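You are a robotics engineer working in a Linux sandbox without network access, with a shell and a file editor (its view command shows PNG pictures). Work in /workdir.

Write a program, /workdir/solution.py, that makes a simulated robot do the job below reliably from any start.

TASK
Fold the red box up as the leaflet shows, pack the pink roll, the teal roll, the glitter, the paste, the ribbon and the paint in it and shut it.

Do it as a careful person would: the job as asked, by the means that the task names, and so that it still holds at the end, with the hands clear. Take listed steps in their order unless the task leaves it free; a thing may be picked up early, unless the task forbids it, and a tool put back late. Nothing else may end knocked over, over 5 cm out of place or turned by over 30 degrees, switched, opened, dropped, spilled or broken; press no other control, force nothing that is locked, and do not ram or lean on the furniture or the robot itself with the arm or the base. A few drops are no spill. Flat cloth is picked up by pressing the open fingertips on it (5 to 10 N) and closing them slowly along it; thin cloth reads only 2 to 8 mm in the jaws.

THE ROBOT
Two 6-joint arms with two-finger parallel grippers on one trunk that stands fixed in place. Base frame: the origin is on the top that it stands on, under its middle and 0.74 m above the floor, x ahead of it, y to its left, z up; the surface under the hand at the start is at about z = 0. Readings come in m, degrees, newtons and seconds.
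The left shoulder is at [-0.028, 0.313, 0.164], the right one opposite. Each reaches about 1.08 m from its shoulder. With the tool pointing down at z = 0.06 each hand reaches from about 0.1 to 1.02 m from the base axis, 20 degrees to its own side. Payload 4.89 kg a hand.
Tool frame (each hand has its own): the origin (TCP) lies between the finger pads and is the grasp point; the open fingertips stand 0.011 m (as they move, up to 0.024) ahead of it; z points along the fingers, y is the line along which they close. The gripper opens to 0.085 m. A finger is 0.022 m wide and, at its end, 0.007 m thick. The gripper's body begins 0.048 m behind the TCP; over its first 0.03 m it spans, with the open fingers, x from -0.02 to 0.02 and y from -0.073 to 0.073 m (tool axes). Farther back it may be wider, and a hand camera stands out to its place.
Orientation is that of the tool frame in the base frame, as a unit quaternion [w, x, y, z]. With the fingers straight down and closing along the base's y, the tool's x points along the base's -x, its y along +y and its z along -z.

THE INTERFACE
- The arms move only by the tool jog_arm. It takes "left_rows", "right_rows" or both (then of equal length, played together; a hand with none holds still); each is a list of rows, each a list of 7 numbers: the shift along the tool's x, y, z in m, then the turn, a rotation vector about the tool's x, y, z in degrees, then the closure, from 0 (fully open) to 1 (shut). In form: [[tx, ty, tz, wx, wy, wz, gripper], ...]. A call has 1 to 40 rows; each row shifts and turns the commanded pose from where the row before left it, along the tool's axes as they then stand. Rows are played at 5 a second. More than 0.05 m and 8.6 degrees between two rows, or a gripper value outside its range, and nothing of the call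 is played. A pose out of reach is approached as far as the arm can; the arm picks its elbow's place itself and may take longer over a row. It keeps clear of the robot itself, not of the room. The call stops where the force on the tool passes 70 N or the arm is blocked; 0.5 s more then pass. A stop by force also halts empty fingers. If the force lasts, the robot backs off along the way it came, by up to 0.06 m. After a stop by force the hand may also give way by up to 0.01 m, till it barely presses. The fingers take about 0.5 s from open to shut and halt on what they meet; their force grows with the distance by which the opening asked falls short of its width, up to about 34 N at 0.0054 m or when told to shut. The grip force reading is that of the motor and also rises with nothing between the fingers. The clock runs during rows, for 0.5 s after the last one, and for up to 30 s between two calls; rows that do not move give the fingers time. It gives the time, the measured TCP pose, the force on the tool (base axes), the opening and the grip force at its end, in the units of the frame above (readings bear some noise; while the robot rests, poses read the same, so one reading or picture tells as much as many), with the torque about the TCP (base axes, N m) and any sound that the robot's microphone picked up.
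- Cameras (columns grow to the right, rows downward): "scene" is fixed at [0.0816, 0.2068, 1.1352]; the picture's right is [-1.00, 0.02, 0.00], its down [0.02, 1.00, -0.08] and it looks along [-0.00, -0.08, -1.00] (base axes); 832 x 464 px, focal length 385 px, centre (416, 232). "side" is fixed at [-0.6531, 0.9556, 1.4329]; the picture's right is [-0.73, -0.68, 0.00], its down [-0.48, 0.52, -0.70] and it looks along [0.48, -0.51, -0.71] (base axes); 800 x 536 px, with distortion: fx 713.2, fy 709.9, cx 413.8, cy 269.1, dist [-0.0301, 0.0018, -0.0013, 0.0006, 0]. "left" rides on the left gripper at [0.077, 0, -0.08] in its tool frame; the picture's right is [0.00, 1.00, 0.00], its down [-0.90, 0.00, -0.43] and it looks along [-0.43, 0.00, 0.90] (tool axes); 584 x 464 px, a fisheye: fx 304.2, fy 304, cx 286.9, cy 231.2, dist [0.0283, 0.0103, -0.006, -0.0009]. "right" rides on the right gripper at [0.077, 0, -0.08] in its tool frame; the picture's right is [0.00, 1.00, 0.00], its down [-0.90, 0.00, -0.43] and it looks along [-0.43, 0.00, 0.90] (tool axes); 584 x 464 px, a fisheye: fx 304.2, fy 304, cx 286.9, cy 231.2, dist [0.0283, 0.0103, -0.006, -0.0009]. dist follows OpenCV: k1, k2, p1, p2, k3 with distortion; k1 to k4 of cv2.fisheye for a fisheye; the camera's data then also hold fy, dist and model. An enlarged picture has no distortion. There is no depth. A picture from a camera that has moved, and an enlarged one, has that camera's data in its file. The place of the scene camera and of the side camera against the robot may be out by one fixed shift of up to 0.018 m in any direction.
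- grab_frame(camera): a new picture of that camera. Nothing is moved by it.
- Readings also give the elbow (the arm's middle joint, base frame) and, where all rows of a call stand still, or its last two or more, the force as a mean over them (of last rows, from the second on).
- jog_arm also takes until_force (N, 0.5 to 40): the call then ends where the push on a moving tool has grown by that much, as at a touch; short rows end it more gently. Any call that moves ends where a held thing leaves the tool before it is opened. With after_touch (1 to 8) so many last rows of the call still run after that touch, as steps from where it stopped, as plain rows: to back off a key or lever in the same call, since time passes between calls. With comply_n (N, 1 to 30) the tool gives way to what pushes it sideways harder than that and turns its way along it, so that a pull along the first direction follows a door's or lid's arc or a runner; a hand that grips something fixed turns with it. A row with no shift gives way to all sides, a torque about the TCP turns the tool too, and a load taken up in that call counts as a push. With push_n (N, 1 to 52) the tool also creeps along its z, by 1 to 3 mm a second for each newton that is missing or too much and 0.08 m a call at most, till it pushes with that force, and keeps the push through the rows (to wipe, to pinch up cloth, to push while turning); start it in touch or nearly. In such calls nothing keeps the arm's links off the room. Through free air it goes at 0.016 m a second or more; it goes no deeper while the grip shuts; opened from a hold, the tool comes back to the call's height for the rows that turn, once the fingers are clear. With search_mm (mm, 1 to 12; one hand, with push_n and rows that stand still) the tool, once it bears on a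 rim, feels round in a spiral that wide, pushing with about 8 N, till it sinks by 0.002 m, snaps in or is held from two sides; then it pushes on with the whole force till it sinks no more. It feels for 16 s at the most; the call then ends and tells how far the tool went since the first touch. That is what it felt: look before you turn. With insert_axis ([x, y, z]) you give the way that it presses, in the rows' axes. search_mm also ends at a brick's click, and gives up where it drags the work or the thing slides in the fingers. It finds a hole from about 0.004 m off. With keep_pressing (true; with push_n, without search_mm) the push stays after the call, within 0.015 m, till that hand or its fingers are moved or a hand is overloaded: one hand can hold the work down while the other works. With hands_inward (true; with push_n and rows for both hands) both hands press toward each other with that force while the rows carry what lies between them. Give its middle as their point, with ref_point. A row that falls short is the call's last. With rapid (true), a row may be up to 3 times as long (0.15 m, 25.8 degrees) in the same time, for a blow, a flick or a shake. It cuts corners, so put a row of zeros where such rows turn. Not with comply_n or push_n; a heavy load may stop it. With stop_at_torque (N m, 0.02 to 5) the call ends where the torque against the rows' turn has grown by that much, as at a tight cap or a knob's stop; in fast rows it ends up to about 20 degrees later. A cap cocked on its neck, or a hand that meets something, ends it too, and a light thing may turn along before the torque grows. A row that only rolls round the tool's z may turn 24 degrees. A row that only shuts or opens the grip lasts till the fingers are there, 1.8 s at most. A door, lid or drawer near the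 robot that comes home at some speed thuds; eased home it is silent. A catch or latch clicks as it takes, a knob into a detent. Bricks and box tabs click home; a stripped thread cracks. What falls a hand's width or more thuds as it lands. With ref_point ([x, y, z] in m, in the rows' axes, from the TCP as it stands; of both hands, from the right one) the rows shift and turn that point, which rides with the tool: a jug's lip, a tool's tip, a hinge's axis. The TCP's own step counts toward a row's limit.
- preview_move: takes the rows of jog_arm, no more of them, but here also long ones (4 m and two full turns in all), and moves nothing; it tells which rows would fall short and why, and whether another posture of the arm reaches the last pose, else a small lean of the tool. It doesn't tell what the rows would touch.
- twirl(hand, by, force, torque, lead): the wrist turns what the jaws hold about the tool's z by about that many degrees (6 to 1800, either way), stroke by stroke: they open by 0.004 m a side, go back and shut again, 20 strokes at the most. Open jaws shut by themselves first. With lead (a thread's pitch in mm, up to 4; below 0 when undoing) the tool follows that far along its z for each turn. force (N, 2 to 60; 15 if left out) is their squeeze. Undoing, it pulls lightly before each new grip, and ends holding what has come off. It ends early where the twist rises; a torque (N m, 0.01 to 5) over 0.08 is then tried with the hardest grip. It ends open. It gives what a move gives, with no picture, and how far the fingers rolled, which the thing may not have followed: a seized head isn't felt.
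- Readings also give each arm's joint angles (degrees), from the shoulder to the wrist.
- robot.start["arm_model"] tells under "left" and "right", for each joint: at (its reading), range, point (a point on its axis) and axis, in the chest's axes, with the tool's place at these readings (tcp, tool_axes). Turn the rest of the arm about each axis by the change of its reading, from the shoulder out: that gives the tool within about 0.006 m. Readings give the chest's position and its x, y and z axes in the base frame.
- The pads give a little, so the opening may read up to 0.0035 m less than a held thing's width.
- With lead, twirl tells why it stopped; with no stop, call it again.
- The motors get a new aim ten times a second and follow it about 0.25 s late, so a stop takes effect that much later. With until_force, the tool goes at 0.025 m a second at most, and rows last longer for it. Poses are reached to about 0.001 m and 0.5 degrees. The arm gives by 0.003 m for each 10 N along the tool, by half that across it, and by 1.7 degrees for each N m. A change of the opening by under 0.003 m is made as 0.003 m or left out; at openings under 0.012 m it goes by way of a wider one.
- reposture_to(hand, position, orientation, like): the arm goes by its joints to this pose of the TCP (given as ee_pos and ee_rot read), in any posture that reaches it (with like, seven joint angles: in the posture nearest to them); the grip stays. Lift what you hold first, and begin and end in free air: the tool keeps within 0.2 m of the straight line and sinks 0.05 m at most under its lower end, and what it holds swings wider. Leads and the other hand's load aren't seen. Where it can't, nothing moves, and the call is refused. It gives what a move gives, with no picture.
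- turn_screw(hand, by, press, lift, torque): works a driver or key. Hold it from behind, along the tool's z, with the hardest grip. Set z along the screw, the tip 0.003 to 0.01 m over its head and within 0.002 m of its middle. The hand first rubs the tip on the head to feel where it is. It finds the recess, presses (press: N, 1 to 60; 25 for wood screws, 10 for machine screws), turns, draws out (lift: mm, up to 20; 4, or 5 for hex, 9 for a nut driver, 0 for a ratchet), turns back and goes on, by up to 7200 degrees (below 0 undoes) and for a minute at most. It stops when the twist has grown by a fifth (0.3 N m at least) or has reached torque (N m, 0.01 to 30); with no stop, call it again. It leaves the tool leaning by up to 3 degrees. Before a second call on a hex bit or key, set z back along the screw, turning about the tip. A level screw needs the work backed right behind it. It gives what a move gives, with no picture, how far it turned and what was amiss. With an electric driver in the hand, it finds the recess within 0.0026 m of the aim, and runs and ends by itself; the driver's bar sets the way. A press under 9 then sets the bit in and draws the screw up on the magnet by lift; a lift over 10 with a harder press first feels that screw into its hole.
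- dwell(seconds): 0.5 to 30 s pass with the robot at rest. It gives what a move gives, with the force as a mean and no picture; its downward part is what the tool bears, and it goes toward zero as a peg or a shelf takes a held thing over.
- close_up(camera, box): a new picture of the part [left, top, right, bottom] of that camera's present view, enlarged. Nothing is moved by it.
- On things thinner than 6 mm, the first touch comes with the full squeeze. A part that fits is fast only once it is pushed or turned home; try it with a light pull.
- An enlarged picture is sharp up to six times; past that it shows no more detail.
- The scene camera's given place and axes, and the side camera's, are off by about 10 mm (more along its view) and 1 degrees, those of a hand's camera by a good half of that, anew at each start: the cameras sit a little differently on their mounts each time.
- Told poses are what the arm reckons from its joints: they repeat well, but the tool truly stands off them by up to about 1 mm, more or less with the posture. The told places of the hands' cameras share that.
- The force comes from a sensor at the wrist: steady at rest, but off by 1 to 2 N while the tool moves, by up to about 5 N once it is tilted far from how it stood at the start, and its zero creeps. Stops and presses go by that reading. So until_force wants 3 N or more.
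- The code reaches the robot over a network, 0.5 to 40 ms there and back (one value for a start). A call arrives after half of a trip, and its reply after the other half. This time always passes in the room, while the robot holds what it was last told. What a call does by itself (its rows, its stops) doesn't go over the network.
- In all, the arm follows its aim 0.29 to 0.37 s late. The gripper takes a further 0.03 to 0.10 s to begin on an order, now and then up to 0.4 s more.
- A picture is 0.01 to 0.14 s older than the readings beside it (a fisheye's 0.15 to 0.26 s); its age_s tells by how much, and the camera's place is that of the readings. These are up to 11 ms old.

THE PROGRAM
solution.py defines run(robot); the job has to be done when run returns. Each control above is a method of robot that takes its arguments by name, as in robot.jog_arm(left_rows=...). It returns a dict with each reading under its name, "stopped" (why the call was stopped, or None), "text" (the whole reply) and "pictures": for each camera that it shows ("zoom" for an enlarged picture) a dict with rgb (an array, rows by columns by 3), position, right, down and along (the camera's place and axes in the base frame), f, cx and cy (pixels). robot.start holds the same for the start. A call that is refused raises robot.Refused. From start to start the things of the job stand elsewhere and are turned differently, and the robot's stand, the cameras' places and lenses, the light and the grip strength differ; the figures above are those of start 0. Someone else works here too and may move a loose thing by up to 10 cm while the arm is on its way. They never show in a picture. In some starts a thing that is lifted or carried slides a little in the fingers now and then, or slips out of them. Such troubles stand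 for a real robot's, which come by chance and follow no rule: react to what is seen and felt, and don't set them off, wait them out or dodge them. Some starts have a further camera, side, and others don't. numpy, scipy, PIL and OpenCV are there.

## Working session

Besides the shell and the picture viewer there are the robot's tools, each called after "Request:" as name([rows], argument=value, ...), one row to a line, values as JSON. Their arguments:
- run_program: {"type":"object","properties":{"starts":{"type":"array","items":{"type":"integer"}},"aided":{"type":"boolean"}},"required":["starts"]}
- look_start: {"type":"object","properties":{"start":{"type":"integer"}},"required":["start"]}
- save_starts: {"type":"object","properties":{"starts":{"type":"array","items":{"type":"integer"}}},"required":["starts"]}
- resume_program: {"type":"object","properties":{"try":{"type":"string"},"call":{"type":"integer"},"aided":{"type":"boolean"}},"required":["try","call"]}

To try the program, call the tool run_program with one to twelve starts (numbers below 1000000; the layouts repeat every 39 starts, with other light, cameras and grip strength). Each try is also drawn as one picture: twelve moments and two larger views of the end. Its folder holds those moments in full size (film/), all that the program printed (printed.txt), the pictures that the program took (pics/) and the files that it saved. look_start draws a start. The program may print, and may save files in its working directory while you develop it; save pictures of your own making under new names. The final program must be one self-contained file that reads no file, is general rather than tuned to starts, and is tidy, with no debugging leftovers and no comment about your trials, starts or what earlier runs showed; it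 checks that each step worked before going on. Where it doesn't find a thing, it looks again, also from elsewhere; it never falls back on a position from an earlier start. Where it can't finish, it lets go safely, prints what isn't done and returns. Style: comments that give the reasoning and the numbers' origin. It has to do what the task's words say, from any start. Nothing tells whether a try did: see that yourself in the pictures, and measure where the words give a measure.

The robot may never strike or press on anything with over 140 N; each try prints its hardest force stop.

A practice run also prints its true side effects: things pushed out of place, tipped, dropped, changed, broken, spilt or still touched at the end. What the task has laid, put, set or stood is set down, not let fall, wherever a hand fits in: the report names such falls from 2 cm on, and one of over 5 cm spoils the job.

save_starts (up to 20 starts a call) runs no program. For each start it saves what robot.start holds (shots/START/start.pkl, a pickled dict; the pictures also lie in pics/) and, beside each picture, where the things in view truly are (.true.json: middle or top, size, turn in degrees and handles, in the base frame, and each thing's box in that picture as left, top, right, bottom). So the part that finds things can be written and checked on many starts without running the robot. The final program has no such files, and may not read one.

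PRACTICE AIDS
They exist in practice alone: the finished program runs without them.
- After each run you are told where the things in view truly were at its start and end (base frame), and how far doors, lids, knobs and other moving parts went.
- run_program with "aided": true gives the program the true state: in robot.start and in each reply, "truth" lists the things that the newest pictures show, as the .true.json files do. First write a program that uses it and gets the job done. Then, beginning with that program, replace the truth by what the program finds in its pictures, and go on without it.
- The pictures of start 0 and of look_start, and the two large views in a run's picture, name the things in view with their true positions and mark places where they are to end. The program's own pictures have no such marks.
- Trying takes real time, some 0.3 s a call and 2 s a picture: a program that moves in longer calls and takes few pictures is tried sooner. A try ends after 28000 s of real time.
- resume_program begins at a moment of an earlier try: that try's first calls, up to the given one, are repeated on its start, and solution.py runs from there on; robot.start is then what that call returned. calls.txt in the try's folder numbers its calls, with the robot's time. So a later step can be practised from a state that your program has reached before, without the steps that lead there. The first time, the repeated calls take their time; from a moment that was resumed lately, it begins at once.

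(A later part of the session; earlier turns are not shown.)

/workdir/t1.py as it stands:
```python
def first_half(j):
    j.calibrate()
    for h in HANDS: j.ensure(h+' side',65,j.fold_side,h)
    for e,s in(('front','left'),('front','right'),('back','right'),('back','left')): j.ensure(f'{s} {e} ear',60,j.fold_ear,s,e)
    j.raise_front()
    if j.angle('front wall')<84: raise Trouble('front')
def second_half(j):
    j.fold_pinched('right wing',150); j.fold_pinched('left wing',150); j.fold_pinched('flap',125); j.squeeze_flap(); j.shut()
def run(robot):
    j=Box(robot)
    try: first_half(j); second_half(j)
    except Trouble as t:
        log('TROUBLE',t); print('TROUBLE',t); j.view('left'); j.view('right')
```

Request:
run_program(starts=[35,17,9,8], aided=true)

```text
start 35: the program ran to its end; ended at 226 s after 114 calls; force stops 0; side effects: none; picture: runs/033_start35/film.png
truly, at the start (base frame, m): red box middle [0.16, 0.096, 0.002], turned -93.0 degrees; roll middle [0.047, -0.147, 0.017], turned -88.0 degrees; red box inside top [0.162, 0.096, 0.003], turned -93.0 degrees; roll middle [0.049, -0.223, 0.017], turned -88.0 degrees; glitter middle [0.119, -0.145, 0.018], turned -88.0 degrees; paste middle [0.121, -0.221, 0.018], turned -88.0 degrees; ribbon middle [0.191, -0.142, 0.017], turned -88.0 degrees; paint middle [0.193, -0.218, 0.017], turned -88.0 degrees; red box right lid wing middle [0.347, -0.015, 0.002], turned to 0.0 degrees (shut 90.0, open 0.0); red box lid flap middle [0.436, 0.082, 0.002], turned to 0.0 degrees (shut 90.0, open 0.0); red box lid middle [0.349, 0.086, 0.002], turned to 0.0 degrees (shut 90.0, open 0.0); red box right back ear middle [0.251, -0.021, 0.002], turned to 0.0 degrees (shut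 90.0, open 0.0); red box back wall middle [0.257, 0.091, 0.002], turned to -0.0 degrees (shut 90.0, open 0.0); red box left lid wing middle [0.358, 0.187, 0.002], turned to 0.0 degrees (shut 90.0, open 0.0); red box right side middle [0.154, -0.016, 0.002], turned to -0.0 degrees (shut 90.0, open 0.0); red box left back ear middle [0.263, 0.203, 0.002], turned to 0.0 degrees (shut 90.0, open 0.0)
truly, at the end (base frame, m): red box middle [0.282, 0.047, 0.002], turned -98.0 degrees; roll middle [0.047, -0.147, 0.017], turned -88.0 degrees; red box inside top [0.283, 0.047, 0.003], turned -98.0 degrees; roll middle [0.049, -0.223, 0.017], turned -88.0 degrees; glitter middle [0.119, -0.145, 0.018], turned -88.0 degrees; paste middle [0.121, -0.221, 0.018], turned -88.0 degrees; ribbon middle [0.191, -0.142, 0.017], turned -88.0 degrees; paint middle [0.193, -0.218, 0.017], turned -88.0 degrees; red box inner wall middle [0.188, 0.06, 0.073], turned to 27.6 degrees (shut 90.0, open 0.0); red box wall top middle [0.18, 0.061, 0.046], turned to 28.1 degrees (shut 90.0, open 0.0); red box front wall middle [0.196, 0.059, 0.022], turned to 53.6 degrees (shut 90.0, open 0.0); red box left front ear middle [0.217, 0.12, 0.032], turned to 79.6 degrees (shut 90.0, open 0.0); red box left back ear middle [0.362, 0.101, 0.032], turned to 81.2 degrees (shut 90.0, open 0.0); red box right front ear middle [0.201, -0.005, 0.032], turned to 80.7 degrees (shut 90.0, open 0.0); red box left side middle [0.294, 0.138, 0.027], turned to 79.0 degrees (shut 90.0, open 0.0); red box right back ear middle [0.345, -0.025, 0.032], turned to 81.6 degrees (shut 90.0, open 0.0)
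truly, parts that move: red box right lid wing turns from 90 (shut) to 0 (open) degrees: 0 at the start, 0 to 0.2 on the way, 0.2 at the end; red box lid flap turns from 90 (shut) to 0 (open) degrees: 0 at the start, 0 to 0.2 on the way, 0.2 at the end; red box lid turns from 90 (shut) to 0 (open) degrees: 0 at the start, -0.1 to 0 on the way, -0.1 at the end; red box right back ear turns from 90 (shut) to 0 (open) degrees: 0 at the start, -5.1 to 144.6 on the way, 81.6 at the end; red box back wall turns from 90 (shut) to 0 (open) degrees: -0 at the start, -0 to 0.2 on the way, 0.2 at the end; red box left lid wing turns from 90 (shut) to 0 (open) degrees: 0 at the start, 0 to 0 on the way, 0 at the end; red box right side turns from 90 (shut) to 0 (open) degrees: -0 at the start, -0 to 137.1 on the way, 71.7 at the end; red box left back ear turns from 90 (shut) to 0 (open) degrees: 0 at the start, -0.9 to 143.4 on the way, 81.2 at the end
TROUBLE front

start 17: the program ran to its end; ended at 13 s after 8 calls; force stops 0; side effects: none; picture: runs/033_start17/film.png
truly, at the start (base frame, m): red box middle [0.15, 0.068, 0.002], turned -77.0 degrees; roll middle [0.051, -0.143, 0.017], turned -94.0 degrees; red box inside top [0.151, 0.068, 0.003], turned -77.0 degrees; roll middle [0.045, -0.218, 0.017], turned -94.0 degrees; glitter middle [0.123, -0.148, 0.018], turned -94.0 degrees; paste middle [0.117, -0.224, 0.018], turned -94.0 degrees; ribbon middle [0.195, -0.154, 0.017], turned -94.0 degrees; paint middle [0.189, -0.23, 0.017], turned -94.0 degrees; crimper leaflet middle [0.634, -0.15, 0.633], turned -90.0 degrees; red box right lid wing middle [0.36, 0.013, 0.002], turned to 0.0 degrees (shut 90.0, open 0.0); red box right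 back ear middle [0.269, -0.019, 0.002], turned to 0.0 degrees (shut 90.0, open 0.0); board of kit goods middle [0.12, -0.186, 0.004], turned -94.0 degrees; red box lid middle [0.334, 0.111, 0.002], turned to 0.0 degrees (shut 90.0, open 0.0); red box lid flap middle [0.419, 0.131, 0.002], turned to 0.0 degrees (shut 90.0, open 0.0); red box back wall middle [0.244, 0.09, 0.002], turned to -0.0 degrees (shut 90.0, open 0.0); red box right side middle [0.175, -0.041, 0.002], turned to -0.0 degrees (shut 90.0, open 0.0)
truly, at the end (base frame, m): red box middle [0.15, 0.068, 0.002], turned -77.0 degrees; roll middle [0.051, -0.143, 0.017], turned -94.0 degrees; red box inside top [0.151, 0.068, 0.003], turned -77.0 degrees; roll middle [0.045, -0.218, 0.017], turned -94.0 degrees; glitter middle [0.123, -0.148, 0.018], turned -94.0 degrees; paste middle [0.117, -0.224, 0.018], turned -94.0 degrees; ribbon middle [0.195, -0.154, 0.017], turned -94.0 degrees; paint middle [0.189, -0.23, 0.017], turned -94.0 degrees; red box back wall middle [0.244, 0.09, 0.002], turned to -0.0 degrees (shut 90.0, open 0.0); red box lid middle [0.334, 0.111, 0.002], turned to 0.0 degrees (shut 90.0, open 0.0); red box left back ear middle [0.219, 0.199, 0.002], turned to 0.0 degrees (shut 90.0, open 0.0); red box left lid wing middle [0.314, 0.21, 0.002], turned to 0.0 degrees (shut 90.0, open 0.0); red box right back ear middle [0.269, -0.019, 0.002], turned to 0.0 degrees (shut 90.0, open 0.0); red box left side middle [0.124, 0.177, 0.002], turned to -0.0 degrees (shut 90.0, open 0.0); red box right lid wing middle [0.36, 0.013, 0.002], turned to 0.0 degrees (shut 90.0, open 0.0); red box right side middle [0.175, -0.041, 0.002], turned to -0.0 degrees (shut 90.0, open 0.0)
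truly, parts that move: red box right lid wing turns from 90 (shut) to 0 (open) degrees: 0 at the start, 0 to 0 on the way, 0 at the end; red box right back ear turns from 90 (shut) to 0 (open) degrees: 0 at the start, 0 to 0 on the way, 0 at the end; red box lid turns from 90 (shut) to 0 (open) degrees: 0 at the start, 0 to 0 on the way, 0 at the end; red box lid flap turns from 90 (shut) to 0 (open) degrees: 0 at the start, 0 to 0 on the way, 0 at the end; red box back wall turns from 90 (shut) to 0 (open) degrees: -0 at the start, -0 to -0 on the way, -0 at the end; red box right side turns from 90 (shut) to 0 (open) degrees: -0 at the start, -0 to -0 on the way, -0 at the end; red box left back ear turns from 90 (shut) to 0 (open) degrees: 0 at the start, 0 to 0 on the way, 0 at the end; red box left lid wing turns from 90 (shut) to 0 (open) degrees: 0 at the start, 0 to 0 on the way, 0 at the end
TROUBLE the box is not to be seen

start 9: the program ran to its end; ended at 243 s after 124 calls; force stops 0; side effects: none; picture: runs/033_start9/film.png
truly, at the start (base frame, m): red box middle [0.18, 0.064, 0.002], turned -90.0 degrees; roll middle [0.077, -0.133, 0.017], turned -99.0 degrees; red box inside top [0.181, 0.064, 0.003], turned -90.0 degrees; roll middle [0.066, -0.209, 0.017], turned -99.0 degrees; glitter middle [0.149, -0.144, 0.018], turned -99.0 degrees; paste middle [0.137, -0.219, 0.018], turned -99.0 degrees; ribbon middle [0.22, -0.155, 0.017], turned -99.0 degrees; paint middle [0.208, -0.23, 0.017], turned -99.0 degrees; crimper leaflet middle [0.634, -0.15, 0.633], turned -90.0 degrees; red box right lid wing middle [0.371, -0.039, 0.002], turned to 0.0 degrees (shut 90.0, open 0.0); red box right back ear middle [0.276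, -0.049, 0.002], turned to 0.0 degrees (shut 90.0, open 0.0); red box lid middle [0.369, 0.063, 0.002], turned to 0.0 degrees (shut 90.0, open 0.0); red box lid flap middle [0.456, 0.062, 0.002], turned to 0.0 degrees (shut 90.0, open 0.0); board of kit goods middle [0.143, -0.182, 0.004], turned -99.0 degrees; red box back wall middle [0.277, 0.063, 0.002], turned to -0.0 degrees (shut 90.0, open 0.0); red box right side middle [0.179, -0.048, 0.002], turned to -0.0 degrees (shut 90.0, open 0.0)
truly, at the end (base frame, m): red box middle [0.289, 0.046, 0.002], turned -98.0 degrees; roll middle [0.077, -0.133, 0.017], turned -99.0 degrees; red box inside top [0.291, 0.046, 0.003], turned -98.0 degrees; roll middle [0.066, -0.209, 0.017], turned -99.0 degrees; glitter middle [0.149, -0.144, 0.018], turned -99.0 degrees; paste middle [0.137, -0.219, 0.018], turned -99.0 degrees; ribbon middle [0.22, -0.155, 0.017], turned -99.0 degrees; paint middle [0.208, -0.23, 0.017], turned -99.0 degrees; red box inner wall middle [0.192, 0.061, 0.073], turned to 31.7 degrees (shut 90.0, open 0.0); red box wall top middle [0.187, 0.061, 0.046], turned to 18.4 degrees (shut 90.0, open 0.0); red box front wall middle [0.203, 0.059, 0.022], turned to 53.2 degrees (shut 90.0, open 0.0); red box left front ear middle [0.226, 0.119, 0.032], turned to 80.1 degrees (shut 90.0, open 0.0); red box left back ear middle [0.371, 0.098, 0.032], turned to 80.7 degrees (shut 90.0, open 0.0); red box right front ear middle [0.208, -0.006, 0.032], turned to 80.2 degrees (shut 90.0, open 0.0); red box left side middle [0.303, 0.136, 0.027], turned to 80.0 degrees (shut 90.0, open 0.0); red box right back ear middle [0.351, -0.028, 0.032], turned to 83.0 degrees (shut 90.0, open 0.0)
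truly, parts that move: red box right lid wing turns from 90 (shut) to 0 (open) degrees: 0 at the start, 0 to 0.3 on the way, 0.2 at the end; red box right back ear turns from 90 (shut) to 0 (open) degrees: 0 at the start, -2.8 to 147 on the way, 83 at the end; red box lid turns from 90 (shut) to 0 (open) degrees: 0 at the start, -0.1 to 0 on the way, -0 at the end; red box lid flap turns from 90 (shut) to 0 (open) degrees: 0 at the start, 0 to 0.3 on the way, 0.3 at the end; red box back wall turns from 90 (shut) to 0 (open) degrees: -0 at the start, -0 to 0.2 on the way, 0.2 at the end; red box right side turns from 90 (shut) to 0 (open) degrees: -0 at the start, -0 to 135.9 on the way, 70.3 at the end; red box left back ear turns from 90 (shut) to 0 (open) degrees: 0 at the start, -0.7 to 142.5 on the way, 80.7 at the end; red box left lid wing turns from 90 (shut) to 0 (open) degrees: 0 at the start, 0 to 0.4 on the way, 0.4 at the end
TROUBLE front

start 8: the program ran to its end; ended at 253 s after 131 calls; force stops 0; side effects: none; picture: runs/033_start8/film.png
truly, at the start (base frame, m): red box middle [0.183, 0.095, 0.002], turned -92.0 degrees; roll middle [0.07, -0.147, 0.017], turned -86.0 degrees; red box inside top [0.185, 0.095, 0.003], turned -92.0 degrees; roll middle [0.076, -0.222, 0.017], turned -86.0 degrees; glitter middle [0.142, -0.141, 0.018], turned -86.0 degrees; paste middle [0.148, -0.217, 0.018], turned -86.0 degrees; ribbon middle [0.214, -0.136, 0.017], turned -86.0 degrees; paint middle [0.22, -0.212, 0.017], turned -86.0 degrees; red box right lid wing middle [0.371, -0.013, 0.002], turned to 0.0 degrees (shut 90.0, open 0.0); red box lid middle [0.372, 0.088, 0.002], turned to 0.0 degrees (shut 90.0, open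 0.0); red box lid flap middle [0.459, 0.084, 0.002], turned to 0.0 degrees (shut 90.0, open 0.0); red box right back ear middle [0.275, -0.021, 0.002], turned to 0.0 degrees (shut 90.0, open 0.0); red box back wall middle [0.28, 0.091, 0.002], turned to -0.0 degrees (shut 90.0, open 0.0); red box left lid wing middle [0.379, 0.189, 0.002], turned to 0.0 degrees (shut 90.0, open 0.0); crimper leaflet middle [0.634, -0.15, 0.633], turned -90.0 degrees; red box right side middle [0.179, -0.017, 0.002], turned to -0.0 degrees (shut 90.0, open 0.0)
truly, at the end (base frame, m): red box middle [0.281, 0.049, 0.002], turned -98.0 degrees; roll middle [0.07, -0.147, 0.017], turned -86.0 degrees; red box inside top [0.283, 0.049, 0.003], turned -98.0 degrees; roll middle [0.076, -0.222, 0.017], turned -86.0 degrees; glitter middle [0.142, -0.141, 0.018], turned -86.0 degrees; paste middle [0.148, -0.217, 0.018], turned -86.0 degrees; ribbon middle [0.214, -0.136, 0.017], turned -86.0 degrees; paint middle [0.22, -0.212, 0.017], turned -86.0 degrees; red box inner wall middle [0.188, 0.063, 0.072], turned to 44.6 degrees (shut 90.0, open 0.0); red box wall top middle [0.18, 0.064, 0.046], turned to 14.3 degrees (shut 90.0, open 0.0); red box front wall middle [0.196, 0.062, 0.022], turned to 54.0 degrees (shut 90.0, open 0.0); red box left front ear middle [0.218, 0.122, 0.032], turned to 80.1 degrees (shut 90.0, open 0.0); red box left back ear middle [0.364, 0.102, 0.032], turned to 78.4 degrees (shut 90.0, open 0.0); red box right front ear middle [0.199, -0.003, 0.033], turned to 78.8 degrees (shut 90.0, open 0.0); red box left side middle [0.294, 0.14, 0.027], turned to 79.5 degrees (shut 90.0, open 0.0); red box right back ear middle [0.344, -0.025, 0.033], turned to 80.3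 degrees (shut 90.0, open 0.0)
truly, parts that move: red box right lid wing turns from 90 (shut) to 0 (open) degrees: 0 at the start, 0 to 0.2 on the way, 0.2 at the end; red box lid turns from 90 (shut) to 0 (open) degrees: 0 at the start, -0.1 to 0 on the way, -0 at the end; red box lid flap turns from 90 (shut) to 0 (open) degrees: 0 at the start, 0 to 0.2 on the way, 0.2 at the end; red box right back ear turns from 90 (shut) to 0 (open) degrees: 0 at the start, -0.3 to 142.2 on the way, 80.3 at the end; red box back wall turns from 90 (shut) to 0 (open) degrees: -0 at the start, -0 to 0.3 on the way, 0.3 at the end; red box left lid wing turns from 90 (shut) to 0 (open) degrees: 0 at the start, 0 to 0.4 on the way, 0.4 at the end; red box right side turns from 90 (shut) to 0 (open) degrees: -0 at the start, -0 to 134.2 on the way, 70.3 at the end; red box left back ear turns from 90 (shut) to 0 (open) degrees: 0 at the start, -0.9 to 138.7 on the way, 78.4 at the end
TROUBLE front
```

```bash
cd /workdir; ls; wc -l p*.py devlog.py t1.py
```

```text
__pycache__
at.sh
build.py
cam.py
chk.py
dev.py
devlog.py
dry.py
dry2.py
dry3.py
env.py
geo.py
half2.py
kin.py
lg.sh
lib.py
log.txt
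map.py
mont.py
mount1.pkl
obst.py
old_sol_030.py
p1_base.py
p2_arms.py
p3_tray.py
p4_lid.py
pics
runs
s1.py
s2.py
s3.py
s4.py
s4b.py
s5.py
s6.py
shots
solution.py
start0
steps.py
summ.py
t1.py
t_geo.py
t_vis.py
tl.py
tv.py
vis.py
wp.py
  272 p1_base.py
  176 p2_arms.py
  329 p3_tray.py
  149 p4_lid.py
   56 devlog.py
   13 t1.py
  995 total
```

```bash
cd /workdir; cat p1_base.py
```

```text
from typing import NamedTuple

import cv2
import numpy as np
from scipy.ndimage import map_coordinates
from scipy.optimize import least_squares
from scipy.spatial.transform import Rotation

X, Y, Z = np.eye(3)
HANDS = ('left', 'right')


class Trouble(Exception):
    """A step did not work and could not be put right."""


def vec(*a):
    return np.array(a, float)


def sin(deg):
    return np.sin(np.radians(deg))


def cos(deg):
    return np.cos(np.radians(deg))


def unit(a):
    return a / (np.linalg.norm(a, axis=-1, keepdims=True) + 1e-12)


def turn(axis, deg):
    x, y, z = axis
    k = np.array([[0, -z, y], [z, 0, -x], [-y, x, 0]])
    return np.eye(3) + sin(deg) * k + (1 - cos(deg)) * k @ k


def azimuth(d):
    return np.degrees(np.arctan2(d[1], d[0]))


# ---------------------------------------------------------------- the card
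# Flat blank in mm, measured in rectified pictures: u runs from the middle of
# the floor toward the lid, v to the left. The card is 3 thick and bends about
# its mid plane.
HALF = 1.5
FLOOR_U, FLOOR_V = 71.5, 86.4      # creases round the floor
WALL = 51.0                        # height of a wall above its crease
EAR_U = 68.3                       # creases of the ears
FRONT_REACH = 106.5                # front crease to the inner wall's cut edge


def mirrored(half):
    return half + [(u, -v) for u, v in half[::-1]]


def panels():
    """name: (parent, point of the crease, direction away from it, outline, its cut edges)"""
    out = {'floor': (None, None, None, mirrored([(-FLOOR_U, FLOOR_V), (FLOOR_U, FLOOR_V)]), ())}
    rim = FLOOR_V + WALL
    ear = [(EAR_U, 90), (127.7, 90), (127.7, 125.5), (107.7, 135.5), (EAR_U, 135.5)]
    wing = [(130, 82), (131.5, 90), (137, 99.5), (152, 112), (177, 125), (234, 125), (250.6, 82)]
    for s, hand in zip((1, -1), HANDS):
        side = [(-EAR_U, FLOOR_V * s), (-EAR_U, rim * s), (EAR_U, rim * s), (EAR_U, FLOOR_V * s)]
        out[hand + ' side'] = ('floor', side[0], (0, s), side, (1,))
        for a, end in ((-1, ' front ear'), (1, ' back ear')):
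            out[hand + end] = (hand + ' side', (EAR_U * a, 0), (a, 0),
                               [(u * a, v * s) for u, v in ear], (0, 1, 2, 3))
    for name, parent, near, far, cut in (
            ('front wall', 'floor', (-71.5, 86.5), (-122.5, 86.5), (0, 2)),
            ('wall top', 'front wall', (-122.5, 83.4), (-128.8, 83.4), ()),
            ('inner wall', 'wall top', (-128.8, 83.4), (-178.0, 80.8), (0, 1, 2)),
            ('back wall', 'floor', (71.5, 86.0), (122.5, 86.0), (0, 2)),
            ('lid', 'back wall', (122.5, 82.0), (255.4, 82.0), ()),
            ('flap', 'lid', (255.4, 77.0), (299.7, 66.0), (0, 1, 2))):
        out[name] = (parent, near, (np.sign(near[0]), 0), mirrored([near, far]), cut)
    for s, hand in zip((1, -1), HANDS):
        out[hand + ' wing'] = ('lid', (0, 82 * s), (0, s), [(u, v * s) for u, v in wing], range(6))
    return out


PANELS = panels()
NAMES = list(PANELS)
OUTLINES = [np.array(PANELS[name][3], float) for name in NAMES]


def edge_samples():
    """Points every 5 mm along all outlines: place, outward normal, panel, whether the edge is cut."""
    rows = []
    for i, outline in enumerate(OUTLINES):
        for e, (a, b) in enumerate(zip(outline, np.roll(outline, -1, 0))):
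            length = np.linalg.norm(b - a)
            normal = vec(b[1] - a[1], a[0] - b[0]) / length
            normal *= np.sign(normal @ (a - outline.mean(0)))
            count = max(1, int((length - 4) / 5))
            for t in (2 + (np.arange(count) + 0.5) * (length - 4) / count) / length:
                p = a + (b - a) * t
                if p[0] > -177.9 or not 27 < abs(p[1]) < 67:      # the two tabs stand out there
                    rows.append([*p, 0, *normal, 0, i, e in PANELS[NAMES[i]][4]])
    rows = np.array(rows)
    return rows[:, :3], rows[:, 3:6], rows[:, 6].astype(int), rows[:, 7] > 0


EDGE_AT, EDGE_OUT, EDGE_OF, EDGE_CUT = edge_samples()


def frames(shape):
    """Rotation and shift of each panel, from flat (u, v, 0) to the base frame.

    A shape holds x, y, yaw and each crease's angle; z and pitch (about the
    front wall's foot) are for when the box is held up."""
    yaw = turn(Z, shape['yaw'])
    rot = yaw @ turn(Y, -shape.get('pitch', 0))
    middle = vec(shape['x'], shape['y'], shape.get('z', 0) + HALF)
    out = {'floor': (rot, middle + (yaw - rot) @ vec(-FLOOR_U - HALF, 0, -HALF))}
    for name, (parent, at, away, _, _) in PANELS.items():
        if parent:
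            bend, at = turn((away[1], -away[0], 0), shape.get(name, 0)), vec(*at, 0)
            rot, shift = out[parent]
            out[name] = (rot @ bend, rot @ (at - bend @ at) + shift)
    return np.array([out[n][0] for n in NAMES]), np.array([out[n][1] for n in NAMES])


def place(frame, owner, points):
    return np.einsum('nij,nj->ni', frame[0][owner], points) + frame[1][owner]


def first_hit(frame, eye, points, skip, margin):
    """Share of the way from the eye to each point at which card is first met (inf for never)."""
    first = np.full(len(points), np.inf)
    for i, (rot, shift, outline) in enumerate(zip(*frame, OUTLINES)):
        e, p = (eye - shift) @ rot, (points - shift) @ rot
        t = (e[2] - np.sign(e[2]) * HALF) / (e[2] - p[:, 2] + 1e-9)
        q = (e[:2] + t[:, None] * (p[:, :2] - e[:2]))[:, None] - outline
        d = unit(np.roll(outline, -1, 0) - outline)
        side = d[:, 0] * q[..., 1] - d[:, 1] * q[..., 0]
        hit = ((side > -margin).all(1) | (side < margin).all(1)) & (t > 0) & (skip != i)
        first[hit] = np.minimum(first, t)[hit]
    return first


# ---------------------------------------------------------------- seeing
class Camera:
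    """What stays the same for a hand's camera: its colour cast and how it sits off its told place."""

    def __init__(self, picture):
        # The start picture shows mostly table and walls, which are near grey.
        rgb = picture['rgb'][::4, ::4].reshape(-1, 3).astype(np.float32)
        level = rgb.sum(1)
        self.gain = 150 / np.median(rgb[level > np.percentile(level, 55)], 0)
        self.mount = np.zeros(6)      # shift in mm and turn in degrees, in its own axes


class View:
    def __init__(self, picture, camera):
        self.lens, self.camera = picture, camera
        self.told = np.array(picture['position']) * 1000
        u, _, v = np.linalg.svd(np.array([picture[k] for k in ('right', 'down', 'along')]).T)
        self.axes = u @ v
        self.rgb = cv2.GaussianBlur(picture['rgb'].astype(np.float32), (0, 0), 0.7) * camera.gain
        self.red = self.rgb[..., 0] - self.rgb[..., 1]
        self.light = self.rgb[..., 0] + self.rgb[..., 1] + 10

    def eye(self):
        return self.told + self.axes @ self.camera.mount[:3]

    def project(self, points):
        axes = self.axes @ Rotation.from_rotvec(self.camera.mount[3:], degrees=True).as_matrix()
        d, c = (points - self.eye()) @ axes, self.lens
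        r = np.hypot(d[..., 0], d[..., 1]) + 1e-9
        t = np.minimum(np.arctan2(r, d[..., 2]), 1.4)
        scale = t * np.polyval([*c['dist'][::-1], 1], t * t) / r
        return np.stack([c['cx'] + c['f'] * d[..., 0] * scale, c['cy'] + c['fy'] * d[..., 1] * scale], -1)

    def inside(self, uv):
        return ((uv > 6) & (uv < vec(*self.red.shape[::-1]) - 7)).all(-1)

    @staticmethod
    def sample(image, uv):
        return map_coordinates(image, [uv[..., 1], uv[..., 0]], order=1, mode='nearest')

    def outline(self, shape):
        """Points where red should end in this view: panel, place in it, place in the room, way out."""
        frame, eye = frames(shape), self.eye()
        rot, middle = frame[0][EDGE_OF], place(frame, EDGE_OF, EDGE_AT)
        ray = unit(eye - middle)
        facing = (ray * rot[:, :, 2]).sum(1)
        outward = np.einsum('nij,nj->ni', rot, EDGE_OUT)
        across = unit(np.cross(np.cross(outward, rot[:, :, 2]), ray))
        across *= np.sign((across * outward).sum(1))[:, None]
        # A cut edge is not red, so red ends at the face turned to us. A bent
        # crease is round and red, and shows only against the background.
        offset = np.where(EDGE_CUT[:, None], np.sign(facing)[:, None] * rot[:, :, 2], across) * HALF
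        points = middle + offset
        keep = (abs(facing) > 0.2) & self.inside(self.project(points))
        keep &= np.where(EDGE_CUT, first_hit(frame, eye, points, EDGE_OF, 2) > 0.98,
                         np.isinf(first_hit(frame, eye, points + 3 * across, -1, 0.5)))
        local = EDGE_AT + np.einsum('nji,nj->ni', rot, offset)
        return EDGE_OF[keep], local[keep], points[keep], across[keep]

    def match(self, shape, reach):
        """Look across the expected outline, up to reach mm, for the nearest step from red to not red."""
        owner, local, points, across = self.outline(shape)
        uv = self.project(points)
        normal = self.project(points + across) - uv
        span = np.clip(reach * np.linalg.norm(normal, axis=1), 2.5, 30)
        normal = unit(normal)
        steps = np.arange(-span.max(initial=1) - 4, span.max(initial=1) + 4, 0.5)
        line = uv[:, None] + steps[None, :, None] * normal[:, None]
        red, light = self.sample(self.red, line), self.sample(self.light, line)
        inner, outer = np.s_[:, :-11], np.s_[:, 11:]      # 2.5 px to either side
        half = (red[inner] + red[outer]) / 2
        before, after = red[:, 5:-6] - half, red[:, 6:-5] - half
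        at = steps[5:-6] + 0.5 * before / np.maximum(before - after, 1e-6)
        # Card reads 0.45 or more in red / light, all else under 0.3; the black fingers are no edge.
        good = ((before > 0) & (after <= 0) & (red[inner] > 0.35 * light[inner])
                & (red[outer] < 0.27 * light[outer]) & (red[inner] - red[outer] > 20)
                & (light[outer] > 90) & (abs(at) < span[:, None]))
        best = np.argmin(np.where(good, abs(at), 1e9), 1)
        row = np.arange(len(best))
        hit = good[row, best]
        return owner[hit], local[hit], normal[hit], (uv + at[row, best][:, None] * normal)[hit]

    def clashes(self, shape):
        """For points 7 mm to either side of the outline: whether their colour speaks against this shape."""
        frame, eye = frames(shape), self.eye()
        points = np.vstack([place(frame, EDGE_OF, EDGE_AT + side * EDGE_OUT) for side in (-7, 7)])
        points = points[self.inside(self.project(points))]
        red, light = (self.sample(image, self.project(points)) for image in (self.red, self.light))
        card = np.isfinite(first_hit(frame, eye, points, -1, -3)) & (light > 90)
        bare = np.isinf(first_hit(frame, eye, points, -1, 4)) & (light > 90)
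        return np.r_[(red < 0.15 * light)[card] & (light > 200)[card], (red > 0.35 * light)[bare]]

    def misses(self, frame, matched):
        owner, local, normal, uv = matched
        return ((self.project(place(frame, owner, local)) - uv) * normal).sum(1)


def fit(views, shape, spread, calibrate=(), reaches=(8, 4, 2.5, 2)):
    """Adjust the entries of shape named in spread (their uncertainty), and the given cameras' mounts.

    Returns the new shape and, for each panel, how many outline points agree with it."""
    shape, names = dict(shape), list(spread)
    prior = np.r_[[shape.get(n, 0) for n in names], np.zeros(6 * len(calibrate))]
    # A hand's camera is told to about 5 mm and 0.6 degrees, an edge is found to half a pixel.
    sigma = np.r_[list(spread.values()), [5, 5, 5, 0.6, 0.6, 0.6] * len(calibrate)]
    x = np.concatenate([prior[:len(names)]] + [c.mount for c in calibrate])

    def apply(x):
        shape.update(zip(names, x))
        for camera, mount in zip(calibrate, x[len(names):].reshape(-1, 6)):
            camera.mount = mount.copy()
        return frames(shape)

    def residuals(x):
        frame = apply(x)
        return np.concatenate([v.misses(frame, m) for v, m in zip(views, matches)] + [0.5 * (x - prior) / sigma])

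    for reach in reaches:
        apply(x)
        matches = [v.match(shape, reach) for v in views]
        x = least_squares(residuals, x, loss='cauchy', f_scale=max(0.5, reach / 4), x_scale=sigma, max_nfev=8).x
    frame = apply(x)
    agree = np.concatenate([m[0][abs(v.misses(frame, m)) < 1.5] for v, m in zip(views, matches)])
    return shape, dict(zip(NAMES, np.bincount(agree, minlength=len(NAMES))))


def scan(views, shape, name, values):
    """The shape with the value of one crease that the pictures bear out best."""
    return max(({**shape, name: a} for a in values),
               key=lambda s: sum(len(v.match(s, 4)[0]) - v.clashes(s).sum() for v in views))
```

```bash
cd /workdir; cat p2_arms.py
```

```text
# ---------------------------------------------------------------- the arms
def pointing(camera, lean=0, toward=0):
    """Tool axes: fingers down, the camera at one azimuth, the hand leaning toward another."""
    return turn((-sin(toward), cos(toward), 0), lean) @ turn(Z, camera + 180) @ np.diag([-1., 1, -1])


def tip_ahead(gap):
    """The fingers swing on 57 mm links: their tips are 11 mm ahead of the TCP open, 24 shut."""
    return np.sqrt(57.15 ** 2 - (gap / 2 - 5) ** 2) - 33.25


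class Pose(NamedTuple):
    at: np.ndarray        # TCP in mm
    axes: np.ndarray
    gap: float = 0        # opening asked of the fingers
    pace: float = 45      # mm a row on the way here

    def moved(self, shift):
        return self._replace(at=self.at + shift)

    def backed(self, way):
        return self.moved(-way * self.axes[:, 2])

    def opened(self, gap):
        return self._replace(gap=gap)

    def slowly(self, pace):
        return self._replace(pace=pace)


def balls(links):
    """Cover (start, end, radius) links with balls: rows of x, y, z, radius."""
    return np.array([[*p, radius] for a, b, radius in links
                     for p in np.linspace(a, b, int(np.linalg.norm(b - a) / radius * 2) + 2)])


def between(a, b):
    return (np.linalg.norm(a[:, None, :3] - b[:, :3], axis=2) - a[:, None, 3] - b[:, 3]).min()


# The post that carries the scene camera, measured in the pictures like the room below.
POST = balls([(vec(0, 0, 0), vec(0, 0, 50), 55), (vec(-30, 0, 100), vec(50, 0, 100), 40),
              (vec(0, 0, 100), vec(-100, 0, 800), 35)])


def arm_body(hand, pose):
    """Balls round an arm in this pose, and how far it is from its limits and from itself.

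    The link lengths are those of arm_model; the left arm is the right one's mirror image."""
    flip = vec(1, -1 if hand == 'left' else 1, 1)
    p, (x, y, z), foot = pose.at * flip, pose.axes.T * flip, vec(60, -420, 164)
    third = p - 242 * z
    heading = azimuth(third - foot) - np.degrees(np.arcsin(min(1, 134 / np.hypot(*(third - foot)[:2]))))
    ahead, aside = vec(cos(heading), sin(heading), 0), vec(-sin(heading), cos(heading), 0)
    link = unit(np.cross(z, aside))
    second = third - 100 * link
    first = second - 134 * aside
    r = first - foot
    bend = np.degrees(np.arccos(np.clip((r @ r - 425 ** 2 - 392 ** 2) / (2 * 425 * 392), -1, 1)))
    lift = azimuth((r[2], r @ ahead)) - azimuth((425 + 392 * cos(bend), 392 * sin(bend)))
    elbow = foot + 425 * (sin(lift) * ahead + cos(lift) * Z)
    roll = azimuth((-link @ x, np.cross(x, link) @ z))
    root = balls([(foot - 164 * Z, foot + 20 * Z, 65), (foot + 40 * aside, foot + 160 * aside, 60),
                  (foot + 138 * aside, elbow + 138 * aside, 55)])
    fore = balls([(elbow + 10 * aside, elbow + 160 * aside, 62), (elbow + 7 * aside, first + 7 * aside, 42)])
    wrist = balls([(first - 15 * aside, second - 7 * aside, 43), (second - 15 * link, third, 43),
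                   (third - 15 * z, third + 100 * z, 43)])
    tool = balls([(p - 140 * z, p - 85 * z, 40), (p - 65 * z - 45 * y, p - 65 * z + 45 * y, 20),
                  (p - 88 * z + 40 * x, p - 88 * z + 80 * x, 20), (p - 40 * z, p - 10 * z, 15)])
    spare = min(5 * (160 - bend), 3 * (bend - 15), 2 * (174 - abs(roll)), 3 * (72 - 90 + np.degrees(np.arccos(abs(z @ aside)))),
                between(root, np.vstack([wrist, tool])), between(fore, tool))
    return np.vstack([root, fore, wrist, tool]) * [*flip, 1], spare


def room_gap(body):
    """Distance to the walls, the shelf, the standing leaflet, the table and the post."""
    x, y, z, radius = body.T
    shelf = np.hypot(np.maximum(520 - x, 0), np.maximum(470 - z, 0))
    face = np.max([0.4 * z - 0.92 * (x - 305), z - 270, x - 560, 0 * x], 0)
    leaflet = np.hypot(face, np.maximum(np.interp(x, (305, 420), (225, 190)) - y, 0))
    table = np.where(radius < 44, z + 15 * (radius < 16), np.inf)      # the fingers may come down to it
    return min((np.min([y + 540, 735 - x, shelf, leaflet, table], 0) - radius).min(), between(body, POST))


def clearance(poses):
    """The least room in mm that the arms have in these poses."""
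    bodies, spares = zip(*(arm_body(hand, pose) for hand, pose in poses.items()))
    return min(*spares, *map(room_gap, bodies), between(*bodies) if len(bodies) > 1 else np.inf)


def lean_and_roll(hand, axes):
    """The tool's lean as a rotation vector, and the camera's azimuth as the wrist has to wind to it."""
    axis = np.cross(-Z, axes[:, 2])
    lean = azimuth((-axes[2, 2], np.linalg.norm(axis)))
    least = -50 if hand == 'left' else -310      # the last joint's two ends meet about there
    roll = azimuth(turn(unit(axis), -lean) @ axes[:, 0])
    return vec(*unit(axis)[:2] * lean, (roll - least) % 360 + least)


def stride(hand, start, end):
    """The poses, one a row, that lead from start to end."""
    a, b = lean_and_roll(hand, start.axes), lean_and_roll(hand, end.axes)
    swing = np.degrees(Rotation.from_matrix(start.axes.T @ end.axes).magnitude())
    if swing < 40:
        b[2] = a[2] + (b[2] - a[2] + 180) % 360 - 180
    if swing > 8.4:
        swing = np.linalg.norm((b - a)[:2]) + abs(b - a)[2]
    count = int(np.ceil(max(0.1, np.linalg.norm(end.at - start.at) / end.pace - 1e-6, swing / 8.4)))
    poses = []
    for share in np.arange(1, count + 1) / count:
        *lean, roll = a + (b - a) * share
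        axes = turn(unit(vec(*lean, 0)), np.hypot(*lean)) @ pointing(roll)
        poses.append(Pose(start.at + (end.at - start.at) * share, axes, end.gap))
    return poses


class Arms:
    def __init__(self, robot):
        self.robot, self.reply, self.heard = robot, robot.start, ''
        self.aim = {hand: self.measured(hand) for hand in HANDS}

    def measured(self, hand):
        w, *xyz = self.reply[hand + '_ee_rot']
        return Pose(vec(*self.reply[hand + '_ee_pos']) * 1000, Rotation.from_quat([*xyz, w]).as_matrix(),
                    float(np.clip(self.reply[hand + '_grip_width'] * 1000, 0, 85)))

    def force(self, hand):
        return vec(*self.reply[hand + '_wrist_force'])

    def plan(self, ways):
        """Rows of poses for both hands together, and the least room along them."""
        paths = {}
        for hand in HANDS:
            paths[hand] = [self.aim[hand]]
            for pose in ways.get(hand, ()):
                paths[hand] += stride(hand, paths[hand][-1], pose)
        count = max(map(len, paths.values()))
        rows = [{hand: path[min(i, len(path) - 1)] for hand, path in paths.items()} for i in range(1, count)]
        return rows, min(map(clearance, rows[::-2]), default=np.inf)

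    def move(self, rest=0, **ways):
        """Take each named hand through its poses; two rows of rest let it settle for a reading or picture."""
        rows, room = self.plan(ways)
        if room < min(-5, clearance(self.aim) - 1):
            raise Trouble('there is no room for the arms')
        rows += (rows[-1:] or [dict(self.aim)]) * rest
        for first in range(0, len(rows), 40):
            steps = {hand + '_rows': [self.step(hand, row[hand]) for row in rows[first:first + 40]] for hand in ways}
            self.note(self.robot.jog_arm(**steps))

    def travel(self, **ways):
        """A move through free air: where the arms would meet, one of them sets out later."""
        options = [{**ways, late: [self.aim[late]] * wait + ways[late]} for wait in (0, 4, 8, 16) for late in ways]
        self.move(2, **max(options, key=lambda option: min(self.plan(option)[1], 15)))

    def go(self, hand, *poses, rest=0):
        self.move(rest, **{hand: poses})

    def step(self, hand, pose):
        last, self.aim[hand] = self.aim[hand], pose
        swing = Rotation.from_matrix(last.axes.T @ pose.axes).as_rotvec(degrees=True)
        return [*map(float, [*(pose.at - last.at) @ last.axes / 1000, *swing, 1 - pose.gap / 85])]

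    def note(self, reply):
        self.reply = reply
        self.heard += reply['text']
        # A hand that presses as hard as we ever ask stands 12 mm off its aim.
        astray = any(np.linalg.norm(self.measured(h).at - self.aim[h].at) > 20 for h in HANDS)
        if reply['stopped'] or astray:
            self.aim = {h: self.measured(h).opened(self.aim[h].gap) for h in HANDS}
            raise Trouble('an arm was stopped: ' + (reply['stopped'] or 'it fell short'))

    def wait(self, seconds):
        self.note(self.robot.dwell(seconds=seconds))
```

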